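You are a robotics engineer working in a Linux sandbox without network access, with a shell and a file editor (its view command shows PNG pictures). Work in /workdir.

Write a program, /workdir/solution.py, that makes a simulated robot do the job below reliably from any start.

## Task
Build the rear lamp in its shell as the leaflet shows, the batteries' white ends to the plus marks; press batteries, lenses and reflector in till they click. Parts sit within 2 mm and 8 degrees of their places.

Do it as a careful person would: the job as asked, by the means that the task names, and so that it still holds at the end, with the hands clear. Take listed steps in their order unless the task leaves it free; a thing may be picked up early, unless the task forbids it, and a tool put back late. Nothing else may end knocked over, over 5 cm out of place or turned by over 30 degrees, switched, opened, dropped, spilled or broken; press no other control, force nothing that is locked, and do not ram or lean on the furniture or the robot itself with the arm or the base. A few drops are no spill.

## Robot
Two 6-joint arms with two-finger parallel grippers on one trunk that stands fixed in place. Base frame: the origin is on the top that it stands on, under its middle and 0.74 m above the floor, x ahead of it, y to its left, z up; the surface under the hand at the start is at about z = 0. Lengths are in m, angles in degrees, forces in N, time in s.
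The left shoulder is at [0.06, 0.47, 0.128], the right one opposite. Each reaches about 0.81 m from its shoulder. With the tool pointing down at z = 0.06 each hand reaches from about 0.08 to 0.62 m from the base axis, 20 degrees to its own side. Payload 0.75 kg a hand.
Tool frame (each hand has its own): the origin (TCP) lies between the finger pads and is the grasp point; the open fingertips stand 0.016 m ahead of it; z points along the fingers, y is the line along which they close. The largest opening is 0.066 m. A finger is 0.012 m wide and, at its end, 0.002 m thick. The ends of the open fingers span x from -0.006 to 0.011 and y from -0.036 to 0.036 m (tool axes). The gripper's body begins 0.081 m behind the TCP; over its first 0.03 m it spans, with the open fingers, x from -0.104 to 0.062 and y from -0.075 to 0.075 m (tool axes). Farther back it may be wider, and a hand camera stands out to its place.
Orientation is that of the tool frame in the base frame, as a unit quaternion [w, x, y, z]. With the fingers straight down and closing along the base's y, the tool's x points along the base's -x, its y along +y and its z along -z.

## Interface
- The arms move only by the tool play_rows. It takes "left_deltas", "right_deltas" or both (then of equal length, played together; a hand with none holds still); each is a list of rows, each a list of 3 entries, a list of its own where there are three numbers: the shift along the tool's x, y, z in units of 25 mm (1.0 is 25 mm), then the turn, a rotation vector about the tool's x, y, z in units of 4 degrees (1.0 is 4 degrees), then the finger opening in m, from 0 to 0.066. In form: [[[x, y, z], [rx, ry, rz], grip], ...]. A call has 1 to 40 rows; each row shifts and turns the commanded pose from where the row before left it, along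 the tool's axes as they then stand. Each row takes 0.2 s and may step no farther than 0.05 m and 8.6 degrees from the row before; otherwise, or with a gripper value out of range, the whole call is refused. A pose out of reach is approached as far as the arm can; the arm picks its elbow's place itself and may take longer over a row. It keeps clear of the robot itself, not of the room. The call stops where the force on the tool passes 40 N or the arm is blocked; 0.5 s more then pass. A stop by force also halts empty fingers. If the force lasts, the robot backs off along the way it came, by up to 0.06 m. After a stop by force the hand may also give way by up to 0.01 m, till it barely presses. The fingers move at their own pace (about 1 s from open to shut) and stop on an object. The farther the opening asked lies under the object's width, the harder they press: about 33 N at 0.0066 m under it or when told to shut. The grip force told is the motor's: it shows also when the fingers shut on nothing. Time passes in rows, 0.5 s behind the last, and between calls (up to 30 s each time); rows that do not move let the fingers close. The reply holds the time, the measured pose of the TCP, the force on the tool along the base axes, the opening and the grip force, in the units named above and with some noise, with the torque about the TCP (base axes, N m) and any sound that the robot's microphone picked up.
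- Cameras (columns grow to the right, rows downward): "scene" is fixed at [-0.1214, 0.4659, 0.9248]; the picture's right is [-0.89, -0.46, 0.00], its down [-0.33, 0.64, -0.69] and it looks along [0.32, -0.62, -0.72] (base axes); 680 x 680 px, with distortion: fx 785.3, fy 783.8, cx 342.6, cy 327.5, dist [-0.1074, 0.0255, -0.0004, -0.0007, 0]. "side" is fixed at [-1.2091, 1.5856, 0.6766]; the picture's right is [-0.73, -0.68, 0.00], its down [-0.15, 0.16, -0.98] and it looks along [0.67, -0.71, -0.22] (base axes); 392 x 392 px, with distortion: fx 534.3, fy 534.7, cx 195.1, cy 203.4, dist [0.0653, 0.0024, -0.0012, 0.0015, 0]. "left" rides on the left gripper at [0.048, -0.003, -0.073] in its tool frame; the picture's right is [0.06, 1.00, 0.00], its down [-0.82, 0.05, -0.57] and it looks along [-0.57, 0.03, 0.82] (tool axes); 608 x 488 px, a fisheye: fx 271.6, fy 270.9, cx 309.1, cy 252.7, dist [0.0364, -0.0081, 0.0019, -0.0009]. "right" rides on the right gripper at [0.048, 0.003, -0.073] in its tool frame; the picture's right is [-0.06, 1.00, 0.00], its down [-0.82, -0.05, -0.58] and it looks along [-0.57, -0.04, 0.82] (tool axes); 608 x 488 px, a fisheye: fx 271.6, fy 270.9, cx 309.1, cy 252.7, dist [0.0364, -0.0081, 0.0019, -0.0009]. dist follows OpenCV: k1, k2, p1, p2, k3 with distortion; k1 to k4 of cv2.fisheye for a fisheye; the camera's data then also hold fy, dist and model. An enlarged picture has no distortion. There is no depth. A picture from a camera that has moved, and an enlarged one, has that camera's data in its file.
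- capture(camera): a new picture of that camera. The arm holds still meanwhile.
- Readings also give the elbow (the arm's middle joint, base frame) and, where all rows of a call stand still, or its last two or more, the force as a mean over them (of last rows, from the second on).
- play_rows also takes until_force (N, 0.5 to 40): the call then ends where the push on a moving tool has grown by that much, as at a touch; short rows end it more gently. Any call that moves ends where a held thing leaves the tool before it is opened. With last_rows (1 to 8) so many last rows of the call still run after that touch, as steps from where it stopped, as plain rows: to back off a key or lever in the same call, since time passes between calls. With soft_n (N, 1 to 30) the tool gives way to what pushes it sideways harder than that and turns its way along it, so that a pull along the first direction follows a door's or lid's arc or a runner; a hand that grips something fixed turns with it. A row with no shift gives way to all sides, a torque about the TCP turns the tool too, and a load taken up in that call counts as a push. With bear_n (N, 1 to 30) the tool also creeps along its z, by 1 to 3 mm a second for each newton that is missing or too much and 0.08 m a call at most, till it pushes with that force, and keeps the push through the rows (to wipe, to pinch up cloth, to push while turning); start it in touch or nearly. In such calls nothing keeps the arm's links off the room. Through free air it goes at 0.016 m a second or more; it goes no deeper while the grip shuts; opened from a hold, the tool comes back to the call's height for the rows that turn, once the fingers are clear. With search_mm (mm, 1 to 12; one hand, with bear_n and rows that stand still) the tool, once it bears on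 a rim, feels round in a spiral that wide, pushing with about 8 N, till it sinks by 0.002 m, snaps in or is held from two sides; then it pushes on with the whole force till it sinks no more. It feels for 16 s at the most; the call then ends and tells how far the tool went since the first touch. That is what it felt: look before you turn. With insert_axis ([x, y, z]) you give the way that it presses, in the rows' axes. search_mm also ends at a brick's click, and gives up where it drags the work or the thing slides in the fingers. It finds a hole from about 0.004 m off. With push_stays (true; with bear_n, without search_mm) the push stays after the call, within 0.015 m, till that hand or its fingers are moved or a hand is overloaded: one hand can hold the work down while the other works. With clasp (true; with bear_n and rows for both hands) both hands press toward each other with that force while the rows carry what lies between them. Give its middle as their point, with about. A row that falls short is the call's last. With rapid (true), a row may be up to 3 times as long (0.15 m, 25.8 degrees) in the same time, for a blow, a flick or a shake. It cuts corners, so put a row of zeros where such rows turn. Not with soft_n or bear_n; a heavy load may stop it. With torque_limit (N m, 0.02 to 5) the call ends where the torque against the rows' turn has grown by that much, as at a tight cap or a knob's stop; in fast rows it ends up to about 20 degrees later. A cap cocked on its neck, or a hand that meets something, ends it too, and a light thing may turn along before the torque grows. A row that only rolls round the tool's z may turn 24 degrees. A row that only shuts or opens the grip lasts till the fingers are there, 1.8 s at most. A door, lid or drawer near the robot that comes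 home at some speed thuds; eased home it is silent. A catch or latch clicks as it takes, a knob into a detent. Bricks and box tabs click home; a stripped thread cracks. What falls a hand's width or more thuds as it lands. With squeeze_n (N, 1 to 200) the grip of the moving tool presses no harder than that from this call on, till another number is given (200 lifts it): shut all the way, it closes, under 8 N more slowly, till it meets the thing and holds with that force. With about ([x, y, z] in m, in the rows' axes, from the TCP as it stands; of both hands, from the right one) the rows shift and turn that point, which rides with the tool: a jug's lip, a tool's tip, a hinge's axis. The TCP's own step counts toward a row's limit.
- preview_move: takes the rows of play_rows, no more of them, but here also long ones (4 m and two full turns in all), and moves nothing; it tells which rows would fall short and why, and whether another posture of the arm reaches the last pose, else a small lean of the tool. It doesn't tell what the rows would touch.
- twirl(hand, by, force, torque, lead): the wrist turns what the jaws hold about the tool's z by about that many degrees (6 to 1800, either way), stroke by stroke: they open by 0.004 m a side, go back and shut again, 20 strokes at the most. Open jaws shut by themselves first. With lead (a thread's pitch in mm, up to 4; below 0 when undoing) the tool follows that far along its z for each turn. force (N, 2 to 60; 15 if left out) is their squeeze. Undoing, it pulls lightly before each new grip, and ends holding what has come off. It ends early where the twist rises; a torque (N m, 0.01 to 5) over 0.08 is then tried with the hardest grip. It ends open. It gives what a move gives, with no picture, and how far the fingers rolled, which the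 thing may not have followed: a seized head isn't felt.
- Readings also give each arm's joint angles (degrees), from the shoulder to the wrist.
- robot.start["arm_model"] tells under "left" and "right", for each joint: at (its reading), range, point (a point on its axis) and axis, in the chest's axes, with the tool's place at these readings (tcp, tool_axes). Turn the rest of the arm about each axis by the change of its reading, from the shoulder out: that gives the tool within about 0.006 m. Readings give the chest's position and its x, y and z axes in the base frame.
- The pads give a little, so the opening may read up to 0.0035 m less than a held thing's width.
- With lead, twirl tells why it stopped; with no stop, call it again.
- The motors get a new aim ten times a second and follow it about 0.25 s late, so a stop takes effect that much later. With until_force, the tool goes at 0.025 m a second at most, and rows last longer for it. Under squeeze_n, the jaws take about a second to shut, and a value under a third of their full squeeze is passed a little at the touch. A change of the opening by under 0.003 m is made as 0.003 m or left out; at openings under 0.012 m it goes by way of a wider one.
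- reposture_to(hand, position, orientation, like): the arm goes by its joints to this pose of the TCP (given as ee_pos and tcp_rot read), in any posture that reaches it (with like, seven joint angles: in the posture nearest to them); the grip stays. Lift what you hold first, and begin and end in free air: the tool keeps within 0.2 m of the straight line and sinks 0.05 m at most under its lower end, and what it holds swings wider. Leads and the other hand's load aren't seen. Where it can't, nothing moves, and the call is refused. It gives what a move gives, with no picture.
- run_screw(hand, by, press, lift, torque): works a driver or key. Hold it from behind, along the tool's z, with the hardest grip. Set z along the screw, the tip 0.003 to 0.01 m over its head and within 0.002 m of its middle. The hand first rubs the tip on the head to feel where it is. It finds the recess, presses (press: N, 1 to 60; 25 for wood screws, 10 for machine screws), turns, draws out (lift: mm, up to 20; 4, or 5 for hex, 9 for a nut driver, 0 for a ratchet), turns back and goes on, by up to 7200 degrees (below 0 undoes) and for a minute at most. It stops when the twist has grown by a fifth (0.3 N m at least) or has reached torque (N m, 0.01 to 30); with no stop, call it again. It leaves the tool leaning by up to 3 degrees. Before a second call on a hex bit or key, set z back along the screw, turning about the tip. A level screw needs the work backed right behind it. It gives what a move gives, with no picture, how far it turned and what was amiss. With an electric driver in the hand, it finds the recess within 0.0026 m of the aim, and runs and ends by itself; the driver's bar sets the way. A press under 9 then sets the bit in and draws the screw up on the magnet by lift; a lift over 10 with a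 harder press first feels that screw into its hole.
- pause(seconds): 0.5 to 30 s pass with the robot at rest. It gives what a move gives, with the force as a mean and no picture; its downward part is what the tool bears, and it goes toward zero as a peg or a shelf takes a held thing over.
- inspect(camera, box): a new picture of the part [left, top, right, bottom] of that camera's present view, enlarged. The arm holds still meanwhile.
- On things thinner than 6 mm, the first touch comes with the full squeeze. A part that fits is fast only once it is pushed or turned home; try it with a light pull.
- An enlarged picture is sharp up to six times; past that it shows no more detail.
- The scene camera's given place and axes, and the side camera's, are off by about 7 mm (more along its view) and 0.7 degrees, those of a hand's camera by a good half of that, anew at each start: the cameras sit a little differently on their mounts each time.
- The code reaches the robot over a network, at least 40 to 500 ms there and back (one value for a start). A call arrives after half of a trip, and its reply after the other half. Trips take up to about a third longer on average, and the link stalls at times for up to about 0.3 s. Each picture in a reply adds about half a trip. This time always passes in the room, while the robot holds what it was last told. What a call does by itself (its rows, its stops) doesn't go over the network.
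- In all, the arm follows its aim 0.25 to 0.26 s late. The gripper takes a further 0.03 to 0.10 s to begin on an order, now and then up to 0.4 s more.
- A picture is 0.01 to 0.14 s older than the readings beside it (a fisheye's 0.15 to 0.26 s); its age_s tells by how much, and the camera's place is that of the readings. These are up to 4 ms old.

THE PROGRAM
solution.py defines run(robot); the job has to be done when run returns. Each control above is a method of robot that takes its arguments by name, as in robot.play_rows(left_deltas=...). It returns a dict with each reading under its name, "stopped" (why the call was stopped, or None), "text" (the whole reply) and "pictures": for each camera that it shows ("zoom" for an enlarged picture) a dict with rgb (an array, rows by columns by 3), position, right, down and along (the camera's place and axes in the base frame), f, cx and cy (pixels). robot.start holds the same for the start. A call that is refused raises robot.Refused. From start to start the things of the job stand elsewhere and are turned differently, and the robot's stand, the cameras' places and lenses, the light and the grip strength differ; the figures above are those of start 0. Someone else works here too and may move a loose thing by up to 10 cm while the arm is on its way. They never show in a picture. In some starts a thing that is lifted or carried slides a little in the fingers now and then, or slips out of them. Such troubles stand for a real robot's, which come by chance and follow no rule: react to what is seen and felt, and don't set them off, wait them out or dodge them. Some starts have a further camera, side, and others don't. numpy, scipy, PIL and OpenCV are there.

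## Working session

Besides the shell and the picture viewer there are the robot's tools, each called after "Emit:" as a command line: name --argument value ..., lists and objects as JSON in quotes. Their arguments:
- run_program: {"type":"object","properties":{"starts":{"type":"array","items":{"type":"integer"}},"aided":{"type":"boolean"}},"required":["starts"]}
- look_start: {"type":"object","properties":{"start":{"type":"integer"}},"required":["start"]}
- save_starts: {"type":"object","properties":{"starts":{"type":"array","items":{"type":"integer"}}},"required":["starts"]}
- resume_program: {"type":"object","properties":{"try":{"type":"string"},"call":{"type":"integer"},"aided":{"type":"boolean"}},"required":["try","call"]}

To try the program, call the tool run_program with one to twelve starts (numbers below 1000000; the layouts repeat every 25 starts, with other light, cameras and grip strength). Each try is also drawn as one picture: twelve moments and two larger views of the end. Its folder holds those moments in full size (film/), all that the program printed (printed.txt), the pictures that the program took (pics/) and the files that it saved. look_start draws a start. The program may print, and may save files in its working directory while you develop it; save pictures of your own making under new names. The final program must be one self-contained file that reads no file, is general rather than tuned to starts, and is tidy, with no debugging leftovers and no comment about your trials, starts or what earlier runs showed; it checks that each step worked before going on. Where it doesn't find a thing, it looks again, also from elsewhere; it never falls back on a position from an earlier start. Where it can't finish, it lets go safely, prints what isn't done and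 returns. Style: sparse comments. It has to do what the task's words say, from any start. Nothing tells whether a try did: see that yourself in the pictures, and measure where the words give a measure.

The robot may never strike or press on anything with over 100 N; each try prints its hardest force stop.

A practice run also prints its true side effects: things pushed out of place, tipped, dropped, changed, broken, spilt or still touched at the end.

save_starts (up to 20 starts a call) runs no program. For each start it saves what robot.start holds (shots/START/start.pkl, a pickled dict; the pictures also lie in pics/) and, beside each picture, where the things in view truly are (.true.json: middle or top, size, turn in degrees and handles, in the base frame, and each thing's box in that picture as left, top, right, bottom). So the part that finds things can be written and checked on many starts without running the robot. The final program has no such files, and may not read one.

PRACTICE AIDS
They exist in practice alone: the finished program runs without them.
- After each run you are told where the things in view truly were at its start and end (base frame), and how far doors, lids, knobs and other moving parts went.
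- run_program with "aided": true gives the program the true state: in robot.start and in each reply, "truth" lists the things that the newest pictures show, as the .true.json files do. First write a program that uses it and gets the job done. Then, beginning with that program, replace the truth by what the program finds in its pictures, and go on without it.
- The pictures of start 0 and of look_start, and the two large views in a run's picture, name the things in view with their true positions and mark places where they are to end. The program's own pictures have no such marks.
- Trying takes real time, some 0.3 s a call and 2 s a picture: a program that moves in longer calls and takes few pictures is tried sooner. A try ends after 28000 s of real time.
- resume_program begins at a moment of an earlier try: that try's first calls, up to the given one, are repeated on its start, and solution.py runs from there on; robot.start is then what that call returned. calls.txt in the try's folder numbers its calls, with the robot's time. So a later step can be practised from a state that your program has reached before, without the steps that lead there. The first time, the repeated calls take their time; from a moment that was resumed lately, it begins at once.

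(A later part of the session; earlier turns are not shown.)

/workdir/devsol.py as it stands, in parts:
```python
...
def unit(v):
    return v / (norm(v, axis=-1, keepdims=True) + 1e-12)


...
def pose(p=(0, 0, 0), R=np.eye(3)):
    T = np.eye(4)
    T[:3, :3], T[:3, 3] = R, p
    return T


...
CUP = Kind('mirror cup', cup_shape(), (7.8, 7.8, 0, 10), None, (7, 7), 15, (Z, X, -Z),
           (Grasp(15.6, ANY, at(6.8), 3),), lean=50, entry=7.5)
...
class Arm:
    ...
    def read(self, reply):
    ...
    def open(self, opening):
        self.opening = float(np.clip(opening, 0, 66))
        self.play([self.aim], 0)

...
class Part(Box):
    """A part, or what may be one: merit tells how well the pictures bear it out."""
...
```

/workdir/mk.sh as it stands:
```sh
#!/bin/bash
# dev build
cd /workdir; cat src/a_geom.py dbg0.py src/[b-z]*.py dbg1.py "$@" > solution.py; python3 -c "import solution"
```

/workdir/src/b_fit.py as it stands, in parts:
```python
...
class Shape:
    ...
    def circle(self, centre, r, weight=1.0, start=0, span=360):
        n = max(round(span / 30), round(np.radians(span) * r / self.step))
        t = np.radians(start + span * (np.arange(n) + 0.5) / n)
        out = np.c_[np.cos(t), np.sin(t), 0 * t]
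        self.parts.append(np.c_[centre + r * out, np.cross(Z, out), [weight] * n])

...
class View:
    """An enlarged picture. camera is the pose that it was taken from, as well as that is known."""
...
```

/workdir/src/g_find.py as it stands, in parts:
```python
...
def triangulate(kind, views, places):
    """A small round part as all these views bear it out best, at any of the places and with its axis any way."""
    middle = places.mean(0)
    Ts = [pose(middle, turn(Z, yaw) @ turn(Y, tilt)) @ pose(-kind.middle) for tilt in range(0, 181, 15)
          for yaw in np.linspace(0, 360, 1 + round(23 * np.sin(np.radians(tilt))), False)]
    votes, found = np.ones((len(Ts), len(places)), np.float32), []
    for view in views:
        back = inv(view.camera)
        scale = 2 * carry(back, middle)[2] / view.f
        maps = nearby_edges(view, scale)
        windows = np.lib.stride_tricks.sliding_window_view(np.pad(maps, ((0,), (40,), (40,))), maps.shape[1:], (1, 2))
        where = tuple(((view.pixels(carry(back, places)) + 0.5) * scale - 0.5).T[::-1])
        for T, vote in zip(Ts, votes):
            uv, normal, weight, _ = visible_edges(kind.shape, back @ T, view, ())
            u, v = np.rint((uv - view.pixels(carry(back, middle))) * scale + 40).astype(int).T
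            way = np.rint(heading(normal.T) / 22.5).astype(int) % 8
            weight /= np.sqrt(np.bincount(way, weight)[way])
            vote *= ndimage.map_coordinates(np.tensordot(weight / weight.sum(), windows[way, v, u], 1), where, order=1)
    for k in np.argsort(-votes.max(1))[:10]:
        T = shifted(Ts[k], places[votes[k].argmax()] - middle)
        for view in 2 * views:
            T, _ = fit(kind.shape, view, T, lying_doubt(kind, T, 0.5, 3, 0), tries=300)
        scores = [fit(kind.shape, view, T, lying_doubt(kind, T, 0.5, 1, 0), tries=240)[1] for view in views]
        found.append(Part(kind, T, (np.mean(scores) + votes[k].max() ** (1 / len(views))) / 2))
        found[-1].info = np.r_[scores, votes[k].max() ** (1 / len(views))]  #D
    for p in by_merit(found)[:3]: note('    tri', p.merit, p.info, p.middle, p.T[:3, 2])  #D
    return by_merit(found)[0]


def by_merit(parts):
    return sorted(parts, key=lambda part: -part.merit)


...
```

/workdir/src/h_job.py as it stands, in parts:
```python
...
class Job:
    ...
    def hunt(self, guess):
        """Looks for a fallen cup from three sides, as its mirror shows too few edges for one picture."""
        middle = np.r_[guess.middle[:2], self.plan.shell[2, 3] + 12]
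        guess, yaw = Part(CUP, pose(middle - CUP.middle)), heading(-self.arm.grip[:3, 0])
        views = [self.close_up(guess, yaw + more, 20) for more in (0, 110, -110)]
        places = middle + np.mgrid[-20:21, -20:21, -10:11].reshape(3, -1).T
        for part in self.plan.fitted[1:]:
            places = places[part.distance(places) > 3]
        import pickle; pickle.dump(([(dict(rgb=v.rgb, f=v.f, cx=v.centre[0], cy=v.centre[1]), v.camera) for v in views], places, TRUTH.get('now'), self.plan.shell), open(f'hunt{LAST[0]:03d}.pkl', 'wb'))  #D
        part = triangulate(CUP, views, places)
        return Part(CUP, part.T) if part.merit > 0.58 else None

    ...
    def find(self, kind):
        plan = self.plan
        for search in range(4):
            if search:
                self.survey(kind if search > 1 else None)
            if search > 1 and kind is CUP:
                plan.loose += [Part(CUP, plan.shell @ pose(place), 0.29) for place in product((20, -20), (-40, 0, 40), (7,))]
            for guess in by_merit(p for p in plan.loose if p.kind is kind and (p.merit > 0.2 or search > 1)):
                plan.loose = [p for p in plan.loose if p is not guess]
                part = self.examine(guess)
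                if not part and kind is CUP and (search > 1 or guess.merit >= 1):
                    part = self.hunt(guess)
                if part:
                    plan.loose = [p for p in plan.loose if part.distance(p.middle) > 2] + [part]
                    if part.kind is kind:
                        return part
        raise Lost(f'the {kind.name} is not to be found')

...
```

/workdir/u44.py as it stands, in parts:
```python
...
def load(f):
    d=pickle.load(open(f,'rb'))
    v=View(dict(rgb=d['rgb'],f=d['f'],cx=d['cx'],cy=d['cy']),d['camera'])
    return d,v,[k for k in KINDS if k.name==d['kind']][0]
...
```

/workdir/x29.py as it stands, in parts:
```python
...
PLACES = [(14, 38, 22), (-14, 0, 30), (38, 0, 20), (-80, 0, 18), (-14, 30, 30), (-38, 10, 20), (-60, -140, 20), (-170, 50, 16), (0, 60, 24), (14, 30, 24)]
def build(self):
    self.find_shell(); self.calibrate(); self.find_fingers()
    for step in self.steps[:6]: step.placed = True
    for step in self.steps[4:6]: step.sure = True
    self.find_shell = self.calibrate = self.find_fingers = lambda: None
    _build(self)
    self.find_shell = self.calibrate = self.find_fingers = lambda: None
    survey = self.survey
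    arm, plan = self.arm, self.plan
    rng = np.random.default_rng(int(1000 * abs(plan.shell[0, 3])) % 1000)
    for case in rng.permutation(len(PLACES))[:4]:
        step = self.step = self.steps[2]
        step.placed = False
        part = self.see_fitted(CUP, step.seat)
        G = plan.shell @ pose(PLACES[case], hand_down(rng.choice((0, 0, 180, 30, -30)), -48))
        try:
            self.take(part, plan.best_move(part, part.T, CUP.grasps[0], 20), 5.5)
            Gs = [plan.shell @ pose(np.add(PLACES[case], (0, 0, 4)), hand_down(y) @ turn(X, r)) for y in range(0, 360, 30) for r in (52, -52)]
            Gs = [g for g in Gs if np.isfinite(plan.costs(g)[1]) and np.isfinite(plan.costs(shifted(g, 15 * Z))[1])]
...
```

```bash
cd /workdir && cat src/b_fit.py | sed -n 1,200p
```

```text
# ---------------------------------------------------------------- edge models and their fit to a picture

class Shape:
    """Edges to look for in a picture, and convex solids that hide edges."""

    def __init__(self, step):
        self.step, self.parts, self.rods, self.domes, self.solids = step, [], [], [], []

    def line(self, a, b, weight=1.0):
        a, b = np.array(a, float), np.array(b, float)
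        n = max(1, round(norm(b - a) / self.step))
        self.parts.append(np.c_[a + np.outer((np.arange(n) + 0.5) / n, b - a), np.tile(unit(b - a), (n, 1)), [weight] * n])

    def loop(self, corners, weight=1.0):
        for a, b in zip(corners, np.roll(corners, -1, 0)):
            self.line(a, b, weight)

    def rect(self, x0, x1, y0, y1, z, weight=1.0):
        self.loop([(x0, y0, z), (x1, y0, z), (x1, y1, z), (x0, y1, z)], weight)

    def circle(self, centre, r, weight=1.0, start=0, span=360):
        n = max(round(span / 30), round(np.radians(span) * r / self.step))
        t = np.radians(start + span * (np.arange(n) + 0.5) / n)
        out = np.c_[np.cos(t), np.sin(t), 0 * t]
        self.parts.append(np.c_[centre + r * out, np.cross(Z, out), [weight] * n])

    def hull(self, corners):
        planes = np.unique(ConvexHull(corners).equations.round(6), axis=0)
        self.solids.append(planes)

    def block(self, x0, x1, y0, y1, z0, z1):
        (x0, x1), (y0, y1) = sorted((x0, x1)), sorted((y0, y1))
        self.solids.append(np.c_[np.r_[np.eye(3), -np.eye(3)], [-x1, -y1, -z1, x0, y0, z0]])

    def box(self, x0, x1, y0, y1, z0, z1, top=1.0, sides=1.0, foot=1.0):
        self.block(x0, x1, y0, y1, z0, z1)
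        self.rect(x0, x1, y0, y1, z1, top)
        self.rect(x0, x1, y0, y1, z0, foot)
        for x in (x0, x1):
            for y in (y0, y1):
                self.line((x, y, z0), (x, y, z1), sides)

    def cylinder(self, x, y, r, z0, z1, weight=1.0):
        self.rods.append((np.array([x, y, z0]), np.array([x, y, z1]), r, weight))
        t = np.radians(np.arange(0, 360, 18))
        k = r * np.cos(np.radians(9))
        side = np.c_[np.cos(t), np.sin(t), 0 * t, -k - x * np.cos(t) - y * np.sin(t)]
        self.solids.append(np.r_[side, [(0, 0, 1, -z1), (0, 0, -1, z0)]])

    def edges(self, eye):
        """Rows of point, tangent and weight, with the outlines of round bodies as seen from eye."""
        rims = Shape(self.step)
        for a, b, r, weight in self.rods:
            side = np.cross(unit(b - a), eye - a)
            sine = r / max(norm(side), r)
            for k in (-1, 1):
                out = r * (k * np.sqrt(1 - sine ** 2) * unit(side) + sine * np.cross(unit(side), unit(b - a)))
                rims.line(a + out, b + out, weight)
        for centre, r in self.domes:
            R = swing(Z, eye - centre)
            rims.circle((0, 0, 0), r)
            rows = rims.parts[-1]
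            rows[:, :3], rows[:, 3:6] = centre + rows[:, :3] @ R.T, rows[:, 3:6] @ R.T
            rows[:, 6] = rows[:, 2] > centre[2]
        rows = np.concatenate(self.parts + rims.parts)
        return rows[rows[:, 6] != 0]

    def hides(self, points, eye, grow=-0.04):
        hidden = np.zeros(len(points), bool)
        for planes in self.solids:
            here = points @ planes[:, :3].T + planes[:, 3] - grow
            rate = (planes[:, :3] @ eye + planes[:, 3] - grow) - here
            cross = -here / np.where(abs(rate) < 1e-9, 1e-9, rate)
            enter = np.where(rate < 0, cross, 0).max(1)
            leave = np.where(rate >= 0, cross, 1).min(1)
            hidden |= np.maximum(enter, 0) < np.minimum(leave, 1)
        return hidden


class View:
    """An enlarged picture. camera is the pose that it was taken from, as well as that is known."""

    def __init__(self, picture, camera=None):
        self.rgb, self.f = picture['rgb'], float(picture['f'])
        self.centre = np.array([picture['cx'], picture['cy']], float)
        self.camera = camera
        if self.f > 1000:
            size = round(len(self.rgb) * 850 / self.f)
            scale = size / len(self.rgb)
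            self.rgb = cv2.resize(self.rgb, (size, size), interpolation=cv2.INTER_AREA)
            self.f, self.centre = self.f * scale, (self.centre + 0.5) * scale - 0.5
        level = np.log(self.rgb.astype(np.float32) + 25)
        level = cv2.GaussianBlur(level, (0, 0), 1.0)
        self.slopes = [cv2.Sobel(level, cv2.CV_32F, *d, scale=1 / 8) for d in ((1, 0), (0, 1))]

    def pixels(self, points):
        return self.centre + self.f * points[..., :2] / np.maximum(points[..., 2:], 1e-3)

    def inside(self, uv, margin=3):
        return np.all((uv > margin) & (uv < np.array(self.rgb.shape[1::-1]) - 1 - margin), axis=-1)

    def across(self, uv, normal, reach):
        """Edge strength along each normal, from -reach to reach pixels."""
        steps = np.arange(-reach, reach + 1)
        along = normal[:, ::-1] * [1, -1]
        gx = gy = 0
        for side in (-1.5, 0, 1.5):
            at = ((uv + side * along)[:, None] + steps[:, None] * normal[:, None]).astype(np.float32)
            gx, gy = (total + cv2.remap(s, at[..., 0], at[..., 1], cv2.INTER_LINEAR) / 3
                      for total, s in zip((gx, gy), self.slopes))
        nx, ny = normal.T[..., None, None]
        return norm(gx * nx + gy * ny, axis=2), norm(gx * ny - gy * nx, axis=2)


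def visible_edges(shape, T, view, covers):
    """The edges of a shape at T (camera frame) that are in the picture, and how each moves across with T."""
    eye = inv(T)[:3, 3]
    rows = shape.edges(eye)
    points = carry(T, rows[:, :3])
    keep = (points[:, 2] > 5) & view.inside(view.pixels(points))
    rows, points = rows[keep], points[keep]
    keep = ~shape.hides(rows[:, :3], eye)
    for cover, where, grow in covers:
        back = inv(where)
        keep &= ~cover.hides(carry(back, points), back[:3, 3], grow)
    rows, points = rows[keep], points[keep]
    uv = view.pixels(points)
    tangent = view.pixels(points + 0.1 * rows[:, 3:6] @ T[:3, :3].T) - uv
    normal = unit(tangent)[:, ::-1] * [1, -1]
    weight = rows[:, 6] * np.minimum(1, norm(tangent, axis=1) * points[:, 2] / (0.1 * view.f))
    pull = np.c_[normal * view.f, -(normal * (uv - view.centre)).sum(1)] / points[:, 2:] @ T[:3, :3]
    return uv, normal, weight, np.c_[pull, np.radians(np.cross(rows[:, :3], pull))]


def edge_peaks(view, uv, normal, reach):
    """The place and the merit of the edges that cross each normal."""
    g, askew = view.across(uv, normal, reach + 1)
    before, mid, after = g[:, :-2], g[:, 1:-1], g[:, 2:]
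    clean = np.maximum(mid - 0.7 * askew[:, 1:-1] - 0.004, 0)
    merit = np.where((mid > before) & (mid >= after), clean / (clean + 0.025), 0)
    place = np.arange(-reach, reach + 1) + np.clip(0.5 * (before - after) / np.minimum(before - 2 * mid + after, -1e-9), -1, 1)
    best = np.argsort(-merit, axis=1)[:, :max(3, reach // 3)]
    return np.take_along_axis(place, best, 1), np.take_along_axis(merit, best, 1)


def anneal(place, merit, weight, J, d, centre, widths):
    """Draws the pose steps d (one a row, in units of doubt) onto the edge peaks; centre is the guess."""
    for width in widths:
        gap = place - (d @ J.T)[..., None]
        like = merit * np.exp(-0.5 * (gap / width) ** 2)
        share = like / (like.sum(2, keepdims=True) + 0.15)
        w = share.sum(2) * weight / width ** 2
        H = (w[:, None] * J.T) @ J + 4 * np.eye(6)
        push = ((share * gap).sum(2) * weight / width ** 2) @ J + 4 * (centre - d)
        d = d + np.linalg.solve(H, push[..., None])[..., 0]
    gap = place - (d @ J.T)[..., None]
    return d, (merit * np.exp(-0.5 * (gap / widths[-1]) ** 2)).max(2) @ weight


def doubt(spread, frame=np.eye(4)):
    """How far off a guess may be (mm, degrees) along and about the axes of a frame, given in the shape's own."""
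    R, p = frame[:3, :3], frame[:3, 3]
    return np.block([[R, np.radians(np.cross(p, R.T).T)], [0 * R, R]]) * spread


def fit(shape, view, guess, doubts, covers=(), tries=1500):
    """The pose of a shape near the guess, and the share of its edges that the picture bears out."""
    T, rng, gone = inv(view.camera) @ guess, np.random.default_rng(0), np.zeros(6)
    covers = [(cover, inv(view.camera) @ where, grow) for cover, where, grow in covers]
    for stage in range(3):
        uv, normal, weight, J = visible_edges(shape, T, view, covers)
        if len(uv) < 12:
            return guess, 0.0
        J = J @ doubts
        if stage == 0:
            reach = int(np.clip(2.5 * np.percentile(norm(J, axis=1), 75), 6, 70))
            place, merit = edge_peaks(view, uv, normal, reach)
            blur = max(1.5, reach / 14)
            table = (merit[..., None] * np.exp(-0.5 * ((np.arange(-reach - 1, reach + 2) - place[..., None]) / blur) ** 2)).max(1)
            table[:, [0, -1]] = 0
            d = rng.normal(size=(tries, 6)) * rng.uniform(0.2, 1.2, (tries, 1))
            for spread in (0.3, 0.12, 0):
                at = np.clip(np.rint(d @ J.T).astype(int) + reach + 1, 0, 2 * reach + 2)
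                d = d[np.argsort(-(table[np.arange(len(J)), at] @ weight))[:30]]
                if spread:
                    d = np.r_[d, np.repeat(d, tries // 60, 0) + rng.normal(size=(30 * (tries // 60), 6)) * spread]
            d, widths = d[::3], np.geomspace(1.3 * blur, 1.2, 7)
        else:
            place, merit = edge_peaks(view, uv, normal, 6)
            d, widths = np.zeros((1, 6)), (1.6, 1.2, 1.0, 0.9, 0.9)
        d, score = anneal(place, merit, weight, J, d, -gone, widths)
        best = np.argmax(score - ((d + gone) ** 2).sum(1))
        T, gone = T @ twist(doubts @ d[best]), gone + d[best]
    return view.camera @ T, score[best] / weight.sum()
```

```bash
cd /workdir && python3 - <<'P'
s=open('src/h_job.py').read()
old=s[s.index("            if search > 1 and kind is CUP:\n                plan.loose +="):s.index("                plan.loose = [p for p in plan.loose if p is not guess]")]
new='''            guesses = by_merit(p for p in plan.loose if p.kind is kind and (p.merit > 0.2 or search > 1))
            if kind is CUP and search == 1:
                guesses += [Part(CUP, plan.shell @ pose(place)) for place in product((20, -20), (-45, 0, 45), (7,))]
            for guess in guesses:
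'''
s=s.replace(old,new)
s=s.replace("places = middle + np.mgrid[-20:21, -20:21, -10:11]","places = middle + np.mgrid[-23:24, -23:24, -10:11]")
s=s.replace("return Part(CUP, part.T) if part.merit > 0.58 else None","return Part(CUP, part.T) if part.merit > 0.62 else None")
open('src/h_job.py','w').write(s)
s=open('src/g_find.py').read()
s=s.replace("found.append(Part(kind, T, (np.mean(scores) + votes[k].max() ** (1 / len(views))) / 2))","found.append(Part(kind, T, min(np.mean(scores) + 0.2, votes[k].max() ** (1 / len(views)))))")
open('src/g_find.py','w').write(s)
s=open('x29.py').read()
s=s.replace("for case in rng.permutation(len(PLACES))[:4]:","for case in CASES:")
s=s.replace("def build(self):","CASES = [8, 6, 3, 0]\ndef build(self):",1)
open('x29.py','w').write(s)
P
./mk.sh x29.py
```

```text
(no output)
```

Emit:
resume_program --try "092_start276" --call 278 --aided true

```text
start 276: the program ran to its end; ended at 1973 s after 542 calls; force stops 0; side effects: none; picture: runs/095_start276/film.png
truly, at the start (base frame, m): circuit board middle [0.19, -0.066, 0.01], turned -119.0 degrees; mirror cup middle [0.458, -0.4, 0.009], turned 3.0 degrees; mirror cup middle [0.389, -0.328, 0.009], turned 46.0 degrees; lamp button middle [0.367, -0.384, 0.01], turned 140.0 degrees; battery middle [0.334, -0.344, 0.009], turned -82.0 degrees; side lens middle [0.36, 0.001, 0.006], turned 90.0 degrees; battery middle [0.249, -0.269, 0.009], turned -81.0 degrees; side lens middle [0.264, -0.064, 0.007], turned 0.0 degrees; lamp lens middle [0.19, -0.161, 0.015], turned -168.0 degrees; reflector middle [0.301, -0.459, 0.013], turned 100.0 degrees; new jockey wheel middle [0.238, 0.355, 0.015], turned -90.0 degrees; lamp shell middle [0.33, -0.21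, 0.012], turned -90.0 degrees; cage plate middle [0.44, 0.222, 0.014], turned -90.0 degrees; new jockey wheel middle [0.238, 0.27, 0.015], turned -90.0 degrees; leaflet middle [0.629, 0.25, 0.133], turned -90.0 degrees; leaflet middle [0.614, -0.245, 0.133], turned -95.0 degrees
truly, at the end (base frame, m): circuit board middle [0.345, -0.209, 0.018], turned -90.0 degrees; mirror cup middle [0.345, -0.231, 0.018], turned 141.0 degrees; mirror cup middle [0.282, -0.346, 0.011], turned 42.0 degrees; lamp button middle [0.344, -0.209, 0.027], turned -119.0 degrees; battery middle [0.317, -0.185, 0.016], turned -90.0 degrees; side lens middle [0.36, 0.001, 0.006], turned 90.0 degrees; battery middle [0.317, -0.234, 0.016], turned -90.0 degrees; side lens middle [0.264, -0.064, 0.007], turned 0.0 degrees; lamp lens middle [0.19, -0.161, 0.015], turned -168.0 degrees; reflector middle [0.301, -0.459, 0.013], turned 100.0 degrees; lamp shell middle [0.331, -0.209, 0.012], turned -90.0 degrees; leaflet middle [0.614, -0.245, 0.133], turned -95.0 degrees; scrap tray middle [0.295, 0.082, 0.011], turned -90.0 degrees; worn jockey wheel middle [0.47, 0.053, 0.003], turned -90.0 degrees; new jockey wheel middle [0.238, 0.355, 0.015], turned -90.0 degrees; cage plate middle [0.44, 0.222, 0.014], turned -90.0 degrees
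CASE (0, 60, 24) [([15.0, -22.0, 15.0], 0), ([5.0, 59.0, 16.0], 0)] views 53 left 0
Trying again: the mirror cup has gone.
CASE (-60, -140, 20) [([15.0, -21.0, 14.0], 0), ([-48.0, -136.0, 7.0], 90)] views 149 left 2
Stopped: the mirror cup is not to be found. Not fitted: mirror cup, button.
```

```bash
cd /workdir; grep "CASE\|TAKE\|SETUP\|TROUBLE\|tri " runs/095_start276/log.txt | awk '/tri/{if(p==$1)next;p=$1}1' | cut -c1-150
```

```text
 26 TAKE mirror cup cost 0.13 at [13.45 22.18 14.57] axis [-0.01  0.    1.  ] grip [ 0.97  0.26  0.02  0.01  0.   -1.   13.47 22.18 13.37]
 28 CASE (0, 60, 24) [([15.0, -22.0, 15.0], 0), ([5.0, 59.0, 16.0], 0)]
 37 TROUBLE mirror cup did not seat
 42     tri 0.54224783 [0.2  0.31 0.76 0.54] [ 329.6  -175.92   27.02] [ 1.    0.   -0.07]
 58     tri 0.61 [0.2  0.26 0.78 0.69] [ 344.38 -233.76   13.42] [ 0.94 -0.   -0.34]
 62     tri 0.45 [0.18 0.32 0.25 0.6 ] [ 344.23 -235.32   13.17] [-0.    0.11  0.99]
 67     tri 0.7790881 [0.75 0.74 0.72 0.78] [ 333.65 -154.19   22.11] [-0.01 -0.01  1.  ]
 67 TAKE mirror cup cost 0.00 at [ 4.88 58.02 16.08] axis [-0.01 -0.01  1.  ] grip [-0.56  0.83  0.    0.01  0.01 -1.    4.89 58.03 14.88]
 83 TAKE mirror cup cost 0.09 at [13.82 22.63 14.7 ] axis [-0.01 -0.    1.  ] grip [-0.97  0.26 -0.01  0.01  0.   -1.   13.83 22.63 13.5 ]
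 85 CASE (-60, -140, 20) [([15.0, -21.0, 14.0], 0), ([-48.0, -136.0, 7.0], 90)]
 94 TROUBLE mirror cup did not seat
 99     tri 0.5601458 [0.22 0.74 0.14 0.56] [ 339.14 -165.34   24.42] [0.01 0.78 0.63]
115     tri 0.6418488 [0.3  0.67 0.76 0.64] [ 345.51 -232.98   13.42] [ 0.99  0.   -0.12]
115 TAKE mirror cup cost 7.07 at [ 16.86 -20.71   7.07] axis [ 0.99  0.   -0.12] grip [ -0.03  -0.96  -0.26  -0.29   0.26  -0.92  17.78 -19.93   4.08]
116 TROUBLE the mirror cup has gone
121     tri 0.48 [0.32 0.25 0.27 0.64] [ 342.17 -245.35   15.39] [-0.06  0.97  0.23]
136     tri 0.51 [0.3  0.26 0.36 0.64] [ 341.83 -254.47   13.17] [-0.05 -0.97 -0.24]
140     tri 0.45 [0.18 0.2  0.38 0.6 ] [ 342.35 -232.24   12.92] [-0.03 -0.05  1.  ]
145     tri 0.5653006 [0.21 0.18 0.79 0.57] [ 326.87 -169.73   22.37] [ 0.96 -0.   -0.29]
150     tri 0.59 [0.23 0.18 0.76 0.6 ] [ 310.35 -250.12   28.44] [-0.91  0.    0.41]
154     tri 0.58 [0.21 0.15 0.77 0.6 ] [ 311.87 -203.13   28.16] [-0.88  0.    0.48]
158     tri 0.56 [0.19 0.63 0.27 0.57] [ 314.57 -171.35   27.04] [ 1.   -0.01  0.06]
174     tri 0.47 [0.14 0.46 0.21 0.57] [ 388.04 -188.02    8.98] [ 1.   -0.    0.03]
178     tri 0.43131924 [0.11 0.17 0.45 0.43] [ 388.71 -243.25   12.23] [-0.02 -0.96  0.26]
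183     tri 0.49 [0.22 0.44 0.19 0.63] [ 340.59 -234.3    12.9 ] [-0.31  0.07 -0.95]
188     tri 0.5836288 [0.34 0.79 0.14 0.58] [ 340.79 -164.63   20.51] [0.01 0.92 0.39]
192     tri 0.5636494 [0.67 0.68 0.6  0.56] [309.86 222.61   7.82] [-0.   0.6  0.8]
197     tri 0.61 [0.28 0.73 0.2  0.63] [ 315.14 -197.85    8.68] [1.   0.   0.01]
213     tri 0.47 [0.16 0.15 0.51 0.54] [ 387.12 -183.27   12.26] [0.96 0.   0.26]
217     tri 0.48 [0.14 0.22 0.48 0.6 ] [ 343.23 -231.44   10.42] [ 0.03  0.66 -0.75]
221     tri 0.45 [0.28 0.39 0.1  0.46] [ 389.71 -241.78   11.4 ] [ 0.98 -0.   -0.2 ]
226     tri 0.5640744 [0.21 0.26 0.77 0.56] [ 313.03 -163.11    8.92] [-0.    1.   -0.09]
230     tri 0.59809655 [0.34 0.14 0.75 0.6 ] [ 322.03 -213.6     8.23] [ 0.92 -0.    0.39]
234     tri 0.5568036 [0.59 0.53 0.51 0.56] [310.31 229.72  10.55] [ 0.   -0.64 -0.77]
```

```bash
cd /workdir && grep "saw mirror" runs/095_start276/log.txt | tail -22 | cut -c1-100; python3 - <<'P'
import cv2,numpy as np,os
d='runs/095_start276/'
fs=[d+f'o{n:03d}.jpg' for n in range(159,171)]
ims=[cv2.resize(cv2.imread(f),(380,380)) if os.path.exists(f) else np.zeros((380,380,3),np.uint8) for f in fs]
cv2.imwrite('v/a.png',np.vstack([np.hstack(ims[k:k+4]) for k in (0,4,8)]))
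P
```

```text
107   saw mirror cup [ 213.62 -368.53    7.82] 0.22
107   saw mirror cup [ 213.7  -338.6     7.94] 0.21
107   saw mirror cup [ 258.31 -338.56   10.  ] 0.19
107   saw mirror cup [ 280.86 -348.99    6.4 ] 0.15
129   saw mirror cup [ 216.65 -369.28    7.69] 0.23
129   saw mirror cup [ 216.66 -340.16    6.58] 0.22
129   saw mirror cup [ 284.91 -357.02    8.77] 0.20
129   saw mirror cup [200.8  -14.51   7.93] 0.16
129   saw mirror cup [ 294.16 -287.9     8.28] 0.14
129   saw mirror cup [ 214.44 -112.76    9.11] 0.13
170   saw mirror cup [ 390.44 -176.13   11.83] 0.54
170   saw mirror cup [ 387.55 -244.05   10.75] 0.50
170   saw mirror cup [ 357.98 -213.09   12.31] 0.50
170   saw mirror cup [ 325.55 -177.5    18.05] 0.49
170   saw mirror cup [309.58 231.29  11.79] 0.48
170   saw mirror cup [ 305.71 -204.37   17.29] 0.47
209   saw mirror cup [ 389.92 -176.35   11.92] 0.56
209   saw mirror cup [ 357.41 -212.25   12.21] 0.54
209   saw mirror cup [ 389.92 -244.43   10.59] 0.53
209   saw mirror cup [ 325.87 -177.32   18.07] 0.52
209   saw mirror cup [ 306.28 -207.87   18.8 ] 0.49
209   saw mirror cup [309.93 231.32  11.55] 0.48
```

View /workdir/v/a.png

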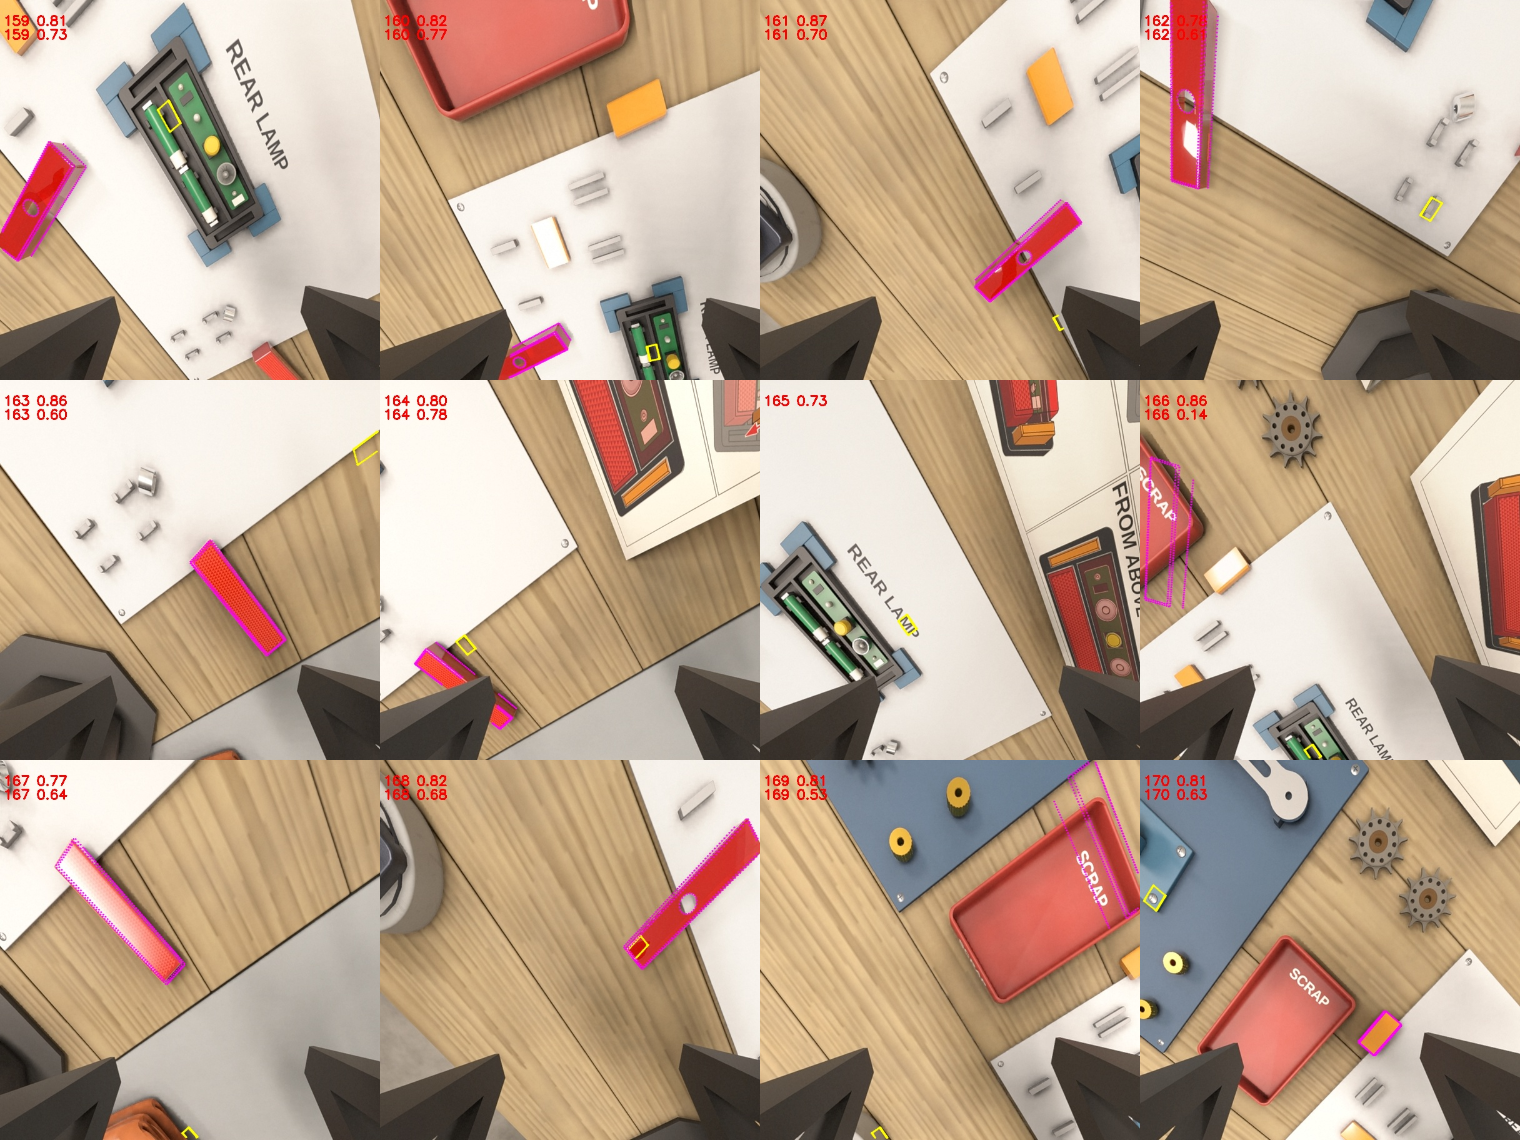

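```bash
cd /workdir && sed -n '/^def cup_shape/,/^def /p' src/c_models.py; sed -n '/^def button_shape/,/^def /p' src/c_models.py; sed -n 160,246p src/c_models.py
```

```text
def cup_shape():
    s = Shape(0.8)
    s.rods.append((0 * Z, 10 * Z, 7.8, 0.5))
    for z, r, weight in ((10, 7.8, 1), (10, 6.94, 1), (0, 7.8, 0.35), (2.2, 2.75, 1.8), (0, 2.75, 0.3)):
        s.circle((0, 0, z), r, weight)
    wall = np.array([(2.9, 0, 0), (7.8, 0, 0), (7.8, 0, 10), (7.25, 0, 10), (2.9, 0, 2.2)])
    for a in range(0, 360, 30):
        s.hull(np.r_[wall @ turn(Z, a), wall @ turn(Z, a + 31)])
    return s


def button_shape():
def button_shape():
    s = Shape(0.8)
    s.cylinder(0, 0, 5.8, 0, 10.5)
    for z, r in ((0, 2.4), (0, 5.8), (10.5, 5.8), (12, 4.6)):
        s.circle((0, 0, z), r)
    return s


def battery_shape():
    grasps: tuple         # the first is for fitting it, others only for taking it to a better place
    lean: float           # how far the hand may lean when it puts the part in
    entry: float          # how far above its seat it begins to engage
    hover: float = 21     # how far above its seat it is clear of all the other parts
    release: float = 0    # how far above its seat it is let go; below zero the fingers push it home
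    press: tuple = None   # for a part that clicks: finger opening and turn to press on its top
    gap: float = 4.5      # how far the fingers can open in the shell

    def __post_init__(self):
        x, y, low, high = self.size
        self.low, self.high = np.array([-x, -y, low]), np.array([x, y, high])
        self.middle, self.round, self.long = (self.low + self.high) / 2, self.fold < 90, x > 40
        self.corners = np.array(list(product(*zip(self.low, self.high))))
        self.level = 0.8 * np.ptp(self.corners @ self.rests[0])

    def bottom(self, T):
        if self.round:
            return carry(T, [self.low[2] * Z, self.high[2] * Z])[:, 2].min() - self.high[0] * norm(T[:2, 2])
        return carry(T, self.corners)[:, 2].min()


def at(*heights):
    return [pose(height * Z) for height in heights]


def by_the_ends(length, middle, depth, cost):
    """Holds of a round part that lies on its side. Those off centre are for one that lies against something."""
    aims = [pose((x, 0, middle)) @ aim for x in (0, 3, 5) for aim in END_ON]
    return Grasp(length, ANY, aims, depth, cost + np.repeat((0, 0.7, 1.7), 2))


def fallen_grasp(roll):
    """A shallow hold from above, of a lens or reflector that lies rolled onto its side or back."""
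    width, height = (22, 8) if roll % 180 else (23.6, 6)
    aims = [pose(11 * Z, turn(X, -roll)) @ pose((x, 0, height), turn(Z, spin))
            for spin in (0, 180) for x in (0, -20, 20, -40, 40)]
    return Grasp(width, (0,), aims, 3, (0, 0.7, 0.7, 1.2, 1.2) * 2)


ANY = range(0, 360, 15)
END_ON = np.array([pose(R=turn(X, 90)), pose(R=turn(X, -90))])
FETCHING = (Grasp(23.6, (0, 180), [pose((x, 0, 16)) for x in (-20, 20, -40, 40)], 5, (0.7, 0.7, 1.2, 1.2)),
            *(Grasp(23.6, (0, 180), at(16), 5, 2.5, skew) for skew in (-40, 40)))

BOARD = Kind('circuit board', board_shape(), (49, 8.5, 0, 9), 'green', (49, 8), 360, (Z,),
             (Grasp(11.8, (0, 90, 180, 270), at(6), 2),), lean=20, entry=7)
CUP = Kind('mirror cup', cup_shape(), (7.8, 7.8, 0, 10), None, (7, 7), 15, (Z, X, -Z),
           (Grasp(15.6, ANY, at(6.8), 3),), lean=50, entry=7.5)
BUTTON = Kind('button', button_shape(), (5.8, 5.8, 0, 12), 'yellow', (5, 5), 15, (Z, X, -Z),
              (Grasp(11.6, ANY, at(7.5), 3), by_the_ends(12, 6, 2, 2.5)), lean=50, entry=4.5)
BATTERY = Kind('battery', battery_shape(), (5.2, 5.2, -22, 22), 'green', (16, 5), 15, (X,),
               (Grasp(10.3, ANY, at(0, -5.5, 5.5), 2.5, (0, 1.2, 1.2)), Grasp(10.3, ANY, at(-11, 11), 2.5, 1),
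                by_the_ends(44.3, 0, 2.5, 1.3)), lean=20, entry=8, release=-2, press=(16, 0))
LENS = Kind('lamp lens', lens_shape(), (54.5, 11.8, 0, 22), 'red', (54, 12), 180, (Z,),
            (Grasp(23.6, (0, 180), at(17), 5), *FETCHING), lean=20, entry=8, hover=35, release=-2, press=(50, 0))
REFLECTOR = Kind('reflector', reflector_shape(), (54.5, 11.8, 0, 22), 'red', (54, 12), 180, (Z,),
                 (Grasp(23.6, (0, 180), at(18.5), 3), *FETCHING), lean=20, entry=9, hover=31, release=3, press=(50, 0), gap=2.4)
SIDE = Kind('side lens', side_lens_shape(), (19.6, 3.2, -11, 11), 'orange', (19, 11), 180, (Y, Z, -Z),
            (Grasp(39.3, (90, 270), at(4.3), 2.5), Grasp(22, (0, 180), END_ON, 2.5, 0.7)),
            lean=50, entry=8.5, hover=31, release=1.5, press=(14, 90))
KINDS = LENS, REFLECTOR, BOARD, SIDE, BATTERY, BUTTON, CUP
SHELL, FIXTURE = shell_shape(0), shell_shape(1)
# The blocks on the mat, from the fixture's middle: x, y, half length, half width and height.
BLOCKS = ([(-19.5, y, 15, 2, 6) for y in (119, 131, 169, 181)] + [(-107.5, y, 12, 3, 8) for y in (101, 156.3)]
          + [(x, y, 10, 2.5, 8) for x in (-68, -112) for y in (-129.5, -159.5)]
          + [(26.5 * x, 62.5 * y, 14.5, 17.5, 6) for x, y in CORNERS])

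BOARD_SEAT = pose((POCKET, 0, 7.6), turn(Z, 90))
ON_BOARD = [(CUP, pose((-LED, 0, 1.6))), (CUP, pose((LED, 0, 1.6))), (BUTTON, pose((0, 0, 8.5)))]
OVER_CUPS = 16.5  # how far above its seat the lens's edge meets the cups' rims


@dataclass(eq=False)
class Step:
    kind: Kind
    seat: np.ndarray      # in the shell's frame
    placed: bool = False  # a part has been left there
    sure: bool = False    # and has been seen or heard to sit right
    tries: int = 10
    misses: int = 0       # how often the shell was not seen


def leaflet():
    return [Step(BOARD, BOARD_SEAT), *(Step(kind, BOARD_SEAT @ seat) for kind, seat in ON_BOARD),
            *(Step(BATTERY, pose((-POCKET, side * 24.5, 11.5), turn(X, 90))) for side in (-1, 1)),
            Step(LENS, pose((POCKET, 0, 2.7), turn(Z, 90))), Step(REFLECTOR, pose((-POCKET, 0, 2.7), turn(Z, 90))),
            *(Step(SIDE, pose((0, side * 61.6, 13.6))) for side in (-1, 1))]
```

```bash
cd /workdir && python3 - <<'P'
s=open('src/b_fit.py').read()
s=s.replace("self.step, self.parts, self.rods, self.domes, self.solids = step, [], [], [], []","self.step, self.parts, self.rods, self.domes, self.rings, self.solids = step, [], [], [], [], []")
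s=s.replace("""        rows = np.concatenate(self.parts + rims.parts)
""","""        # Seen edge on, rings fall onto one line, which must not outweigh the rest.
        for z, r, weight in self.rings:
            rims.circle((0, 0, z), r, np.interp(abs(unit(eye - z * Z)[2]), (0.1, 0.4), (0.15, weight)))
        rows = np.concatenate(self.parts + rims.parts)
""")
open('src/b_fit.py','w').write(s)
s=open('src/c_models.py').read()
s=s.replace("""    for z, r, weight in ((10, 7.8, 1), (10, 6.94, 1), (0, 7.8, 0.35), (2.2, 2.75, 1.8), (0, 2.75, 0.3)):
        s.circle((0, 0, z), r, weight)
""","""    s.rings += (10, 7.8, 1), (10, 6.94, 1), (0, 7.8, 0.35), (2.2, 2.75, 1.8), (0, 2.75, 0.3)
""")
open('src/c_models.py','w').write(s)
P
cat src/*.py | grep -v '  #D$' | sed 's/^    return by_merit(found)\[0\]/    return by_merit(found)[0]/' > lib.py
cat > e3.py <<'P'
import pickle,glob,sys,os
import numpy as np
src=''.join(open(f).read() for f in sorted(glob.glob('src/*.py')))
g={'note':lambda *a:None,'__name__':'lib'}
import types; m=types.ModuleType('lib'); sys.modules['lib']=m; m.note=lambda *a:None
exec(src,m.__dict__)
np.set_printoptions(precision=2,suppress=True)
from multiprocessing import Pool
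def one(f):
    vs,places,truth,shell=pickle.load(open(f,'rb'))
    views=[m.View(p,c) for p,c in vs]
    p=m.triangulate(m.CUP,views,places)
    return f'{f[5:8]} {f[-7:-4]} {p.info} {p.middle-shell[:3,3]} {p.T[:3,2]}'
if __name__=='__main__':
    for r in Pool(2).imap(one,sorted(sum((glob.glob(a) for a in sys.argv[1:]),[]))): print(r)
P
time OMP_NUM_THREADS=1 python3 e3.py 'runs/09[1345]*/hunt*.pkl'
```

```text
091 028 [0.5  0.59 0.52 0.78] [20.8  30.27 15.87] [ 1.   -0.   -0.01]
091 038 [0.54 0.55 0.48 0.68] [-88.35   6.32   7.06] [-0.5   0.87  0.  ]
093 051 [0.77 0.77 0.71 0.8 ] [24.08 40.03 15.84] [-0.03 -0.    1.  ]
094 039 [0.17 0.2  0.37 0.54] [-3.04 38.24  9.49] [ 1.    0.   -0.05]
094 066 [0.12 0.13 0.32 0.49] [ 57.65 -31.65   6.09] [ 0.97 -0.02  0.26]
094 070 [0.4  0.15 0.18 0.5 ] [59.92 29.9   5.93] [-1.    0.   -0.02]
094 075 [0.41 0.26 0.21 0.58] [ 13.37 -22.03   6.14] [ 0.16  0.04 -0.99]
094 079 [0.23 0.29 0.46 0.47] [-19.06 441.35   4.63] [ 0.   -0.61 -0.79]
094 084 [0.27 0.25 0.25 0.47] [-18.11 439.69   7.67] [-0.13 -0.75 -0.65]
094 089 [0.47 0.25 0.46 0.48] [-18.45 443.73   2.98] [ 0.   -0.62 -0.78]
094 094 [0.26 0.2  0.26 0.44] [-18.89 438.66   8.33] [ 0.02 -0.76 -0.65]
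094 124 [0.11 0.14 0.29 0.49] [ 57.91 -33.28   4.63] [ 0.97 -0.    0.26]
094 128 [0.44 0.15 0.14 0.5 ] [59.73 30.8   6.29] [-1.    0.   -0.02]
094 133 [0.27 0.22 0.22 0.53] [15.24 -0.26 12.29] [-0.05 -0.97 -0.22]
094 137 [0.32 0.29 0.33 0.47] [-19.03 441.39   4.88] [ 0.01 -0.65 -0.76]
094 142 [0.27 0.25 0.26 0.48] [-19.01 443.87   4.82] [ 0.01 -0.77 -0.63]
095 039 [0.14 0.33 0.25 0.54] [-4.   45.92  8.99] [-0.96 -0.16  0.23]
095 055 [0.28 0.35 0.37 0.65] [ 13.17 -44.44   8.58] [ 0.   -1.   -0.04]
095 059 [0.18 0.32 0.25 0.6 ] [ 15.55 -23.05   6.89] [-0.    0.11  0.99]
095 064 [0.75 0.74 0.72 0.78] [ 4.97 58.08 15.84] [-0.01 -0.01  1.  ]
095 096 [0.36 0.21 0.18 0.52] [15.45 41.97  7.58] [ 0.2  -0.93 -0.32]
095 112 [0.22 0.31 0.27 0.62] [ 12.64 -42.56   7.64] [-0.06 -0.97 -0.23]
095 118 [0.33 0.32 0.25 0.64] [ 13.51 -33.03   9.02] [-0.06  0.97  0.23]
095 133 [0.2  0.43 0.23 0.63] [ 13.52 -26.     6.75] [0.03 0.27 0.96]
095 137 [0.18 0.2  0.38 0.6 ] [ 13.67 -19.97   6.65] [-0.03 -0.05  1.  ]
095 142 [0.56 0.26 0.22 0.61] [13.33 44.18  8.2 ] [-0.08  0.97 -0.24]
095 147 [0.33 0.22 0.21 0.6 ] [-14.52 -39.29  21.27] [-0.97  0.11  0.21]
095 151 [0.46 0.24 0.19 0.58] [-13.33   5.44   3.94] [ 1.  0. -0.]
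095 155 [0.17 0.46 0.3  0.54] [-15.19  40.92  20.7 ] [ 1.   -0.01  0.09]
095 171 [0.09 0.29 0.19 0.58] [57.91 22.42  1.95] [1.   0.   0.02]
095 175 [0.13 0.14 0.25 0.42] [ 61.32 -36.51   2.38] [-0.78 -0.41 -0.48]
095 180 [0.22 0.44 0.19 0.63] [ 11.9  -22.03   6.63] [-0.31  0.07 -0.95]
095 185 [0.22 0.28 0.34 0.57] [11.04 44.08  1.81] [-1.    0.   -0.09]
095 189 [0.22 0.27 0.41 0.49] [-19.93 441.01   4.86] [ 0.   -0.61 -0.79]
095 194 [0.26 0.48 0.2  0.6 ] [-13.61  14.42   2.55] [ 1.    0.   -0.02]
095 210 [0.16 0.18 0.34 0.54] [58.41 28.3   6.5 ] [ 0.98 -0.    0.19]
095 214 [0.14 0.23 0.48 0.6 ] [ 14.55 -19.15   4.12] [ 0.03  0.66 -0.75]
095 218 [0.28 0.21 0.11 0.49] [ 61.04 -27.56   4.2 ] [ 0.99  0.   -0.15]
095 223 [0.21 0.26 0.56 0.54] [-15.65  49.17   2.66] [-0.    1.   -0.09]
095 227 [0.24 0.13 0.53 0.58] [-6.61 -1.31  1.88] [0.92 0.   0.4 ]
095 231 [0.29 0.25 0.33 0.48] [-19.1  442.23   4.1 ] [ 0.01 -0.64 -0.77]
real	1m17.461s
user	2m22.974s
sys	0m9.142s
```

```bash
cd /workdir && rm -f lib.py && python3 - <<'P'
s=open('src/g_find.py').read()
s=s.replace("found.append(Part(kind, T, min(np.mean(scores) + 0.2, votes[k].max() ** (1 / len(views)))))","found.append(Part(kind, T, (np.mean(scores) + votes[k].max() ** (1 / len(views))) / 2))")
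open('src/g_find.py','w').write(s)
s=open('src/h_job.py').read()
s=s.replace("part.merit > 0.62 else None","part.merit > 0.55 else None")
open('src/h_job.py','w').write(s)
s=open('x29.py').read()
s=s.replace("CASES = [8, 6, 3, 0]","CASES = [6, 3, 7, 5]")
open('x29.py','w').write(s)
P
./mk.sh x29.py
```

```text
(no output)
```

Emit:
resume_program --try "092_start276" --call 278 --aided true

```text
start 276: the program ran to its end; ended at 1565 s after 522 calls; force stops 0; side effects: none; picture: runs/096_start276/film.png
truly, at the start (base frame, m): circuit board middle [0.19, -0.066, 0.01], turned -119.0 degrees; mirror cup middle [0.458, -0.4, 0.009], turned 3.0 degrees; mirror cup middle [0.389, -0.328, 0.009], turned 46.0 degrees; lamp button middle [0.367, -0.384, 0.01], turned 140.0 degrees; battery middle [0.334, -0.344, 0.009], turned -82.0 degrees; side lens middle [0.36, 0.001, 0.006], turned 90.0 degrees; battery middle [0.249, -0.269, 0.009], turned -81.0 degrees; side lens middle [0.264, -0.064, 0.007], turned 0.0 degrees; lamp lens middle [0.19, -0.161, 0.015], turned -168.0 degrees; reflector middle [0.301, -0.459, 0.013], turned 100.0 degrees; new jockey wheel middle [0.238, 0.355, 0.015], turned -90.0 degrees; lamp shell middle [0.33, -0.21, 0.012], turned -90.0 degrees; cage plate middle [0.44, 0.222, 0.014], turned -90.0 degrees; new jockey wheel middle [0.238, 0.27, 0.015], turned -90.0 degrees; leaflet middle [0.629, 0.25, 0.133], turned -90.0 degrees; leaflet middle [0.614, -0.245, 0.133], turned -95.0 degrees
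truly, at the end (base frame, m): circuit board middle [0.343, -0.21, 0.018], turned -90.0 degrees; mirror cup middle [0.343, -0.232, 0.019], turned 141.0 degrees; mirror cup middle [0.343, -0.188, 0.019], turned 45.0 degrees; lamp button middle [0.343, -0.21, 0.027], turned -119.0 degrees; battery middle [0.316, -0.185, 0.016], turned -90.0 degrees; side lens middle [0.36, 0.001, 0.006], turned 90.0 degrees; battery middle [0.316, -0.234, 0.016], turned -90.0 degrees; side lens middle [0.264, -0.064, 0.007], turned 0.0 degrees; lamp lens middle [0.19, -0.165, 0.015], turned -167.0 degrees; reflector middle [0.301, -0.459, 0.013], turned 100.0 degrees; lamp shell middle [0.33, -0.21, 0.012], turned -90.0 degrees; leaflet middle [0.614, -0.245, 0.133], turned -95.0 degrees; scrap tray middle [0.295, 0.082, 0.011], turned -90.0 degrees; worn jockey wheel middle [0.47, 0.053, 0.003], turned -90.0 degrees; new jockey wheel middle [0.238, 0.355, 0.015], turned -90.0 degrees; cage plate middle [0.44, 0.222, 0.014], turned -90.0 degrees
CASE (-60, -140, 20) [([14.0, -22.0, 15.0], 0), ([-55.0, -147.0, 5.0], 0)] views 37 left 0
CASE (-80, 0, 18) [([14.0, -21.0, 15.0], 0), ([-73.0, 2.0, 5.0], 0)] views 37 left 0
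CASE (-170, 50, 16) [([14.0, -21.0, 14.0], 0), ([-165.0, 49.0, 25.0], 4)] views 43 left 0
CASE (-38, 10, 20) [([13.0, -22.0, 15.0], 0), ([-39.0, 7.0, 7.0], 90)] views 60 left 0
The rear lamp is built.
```

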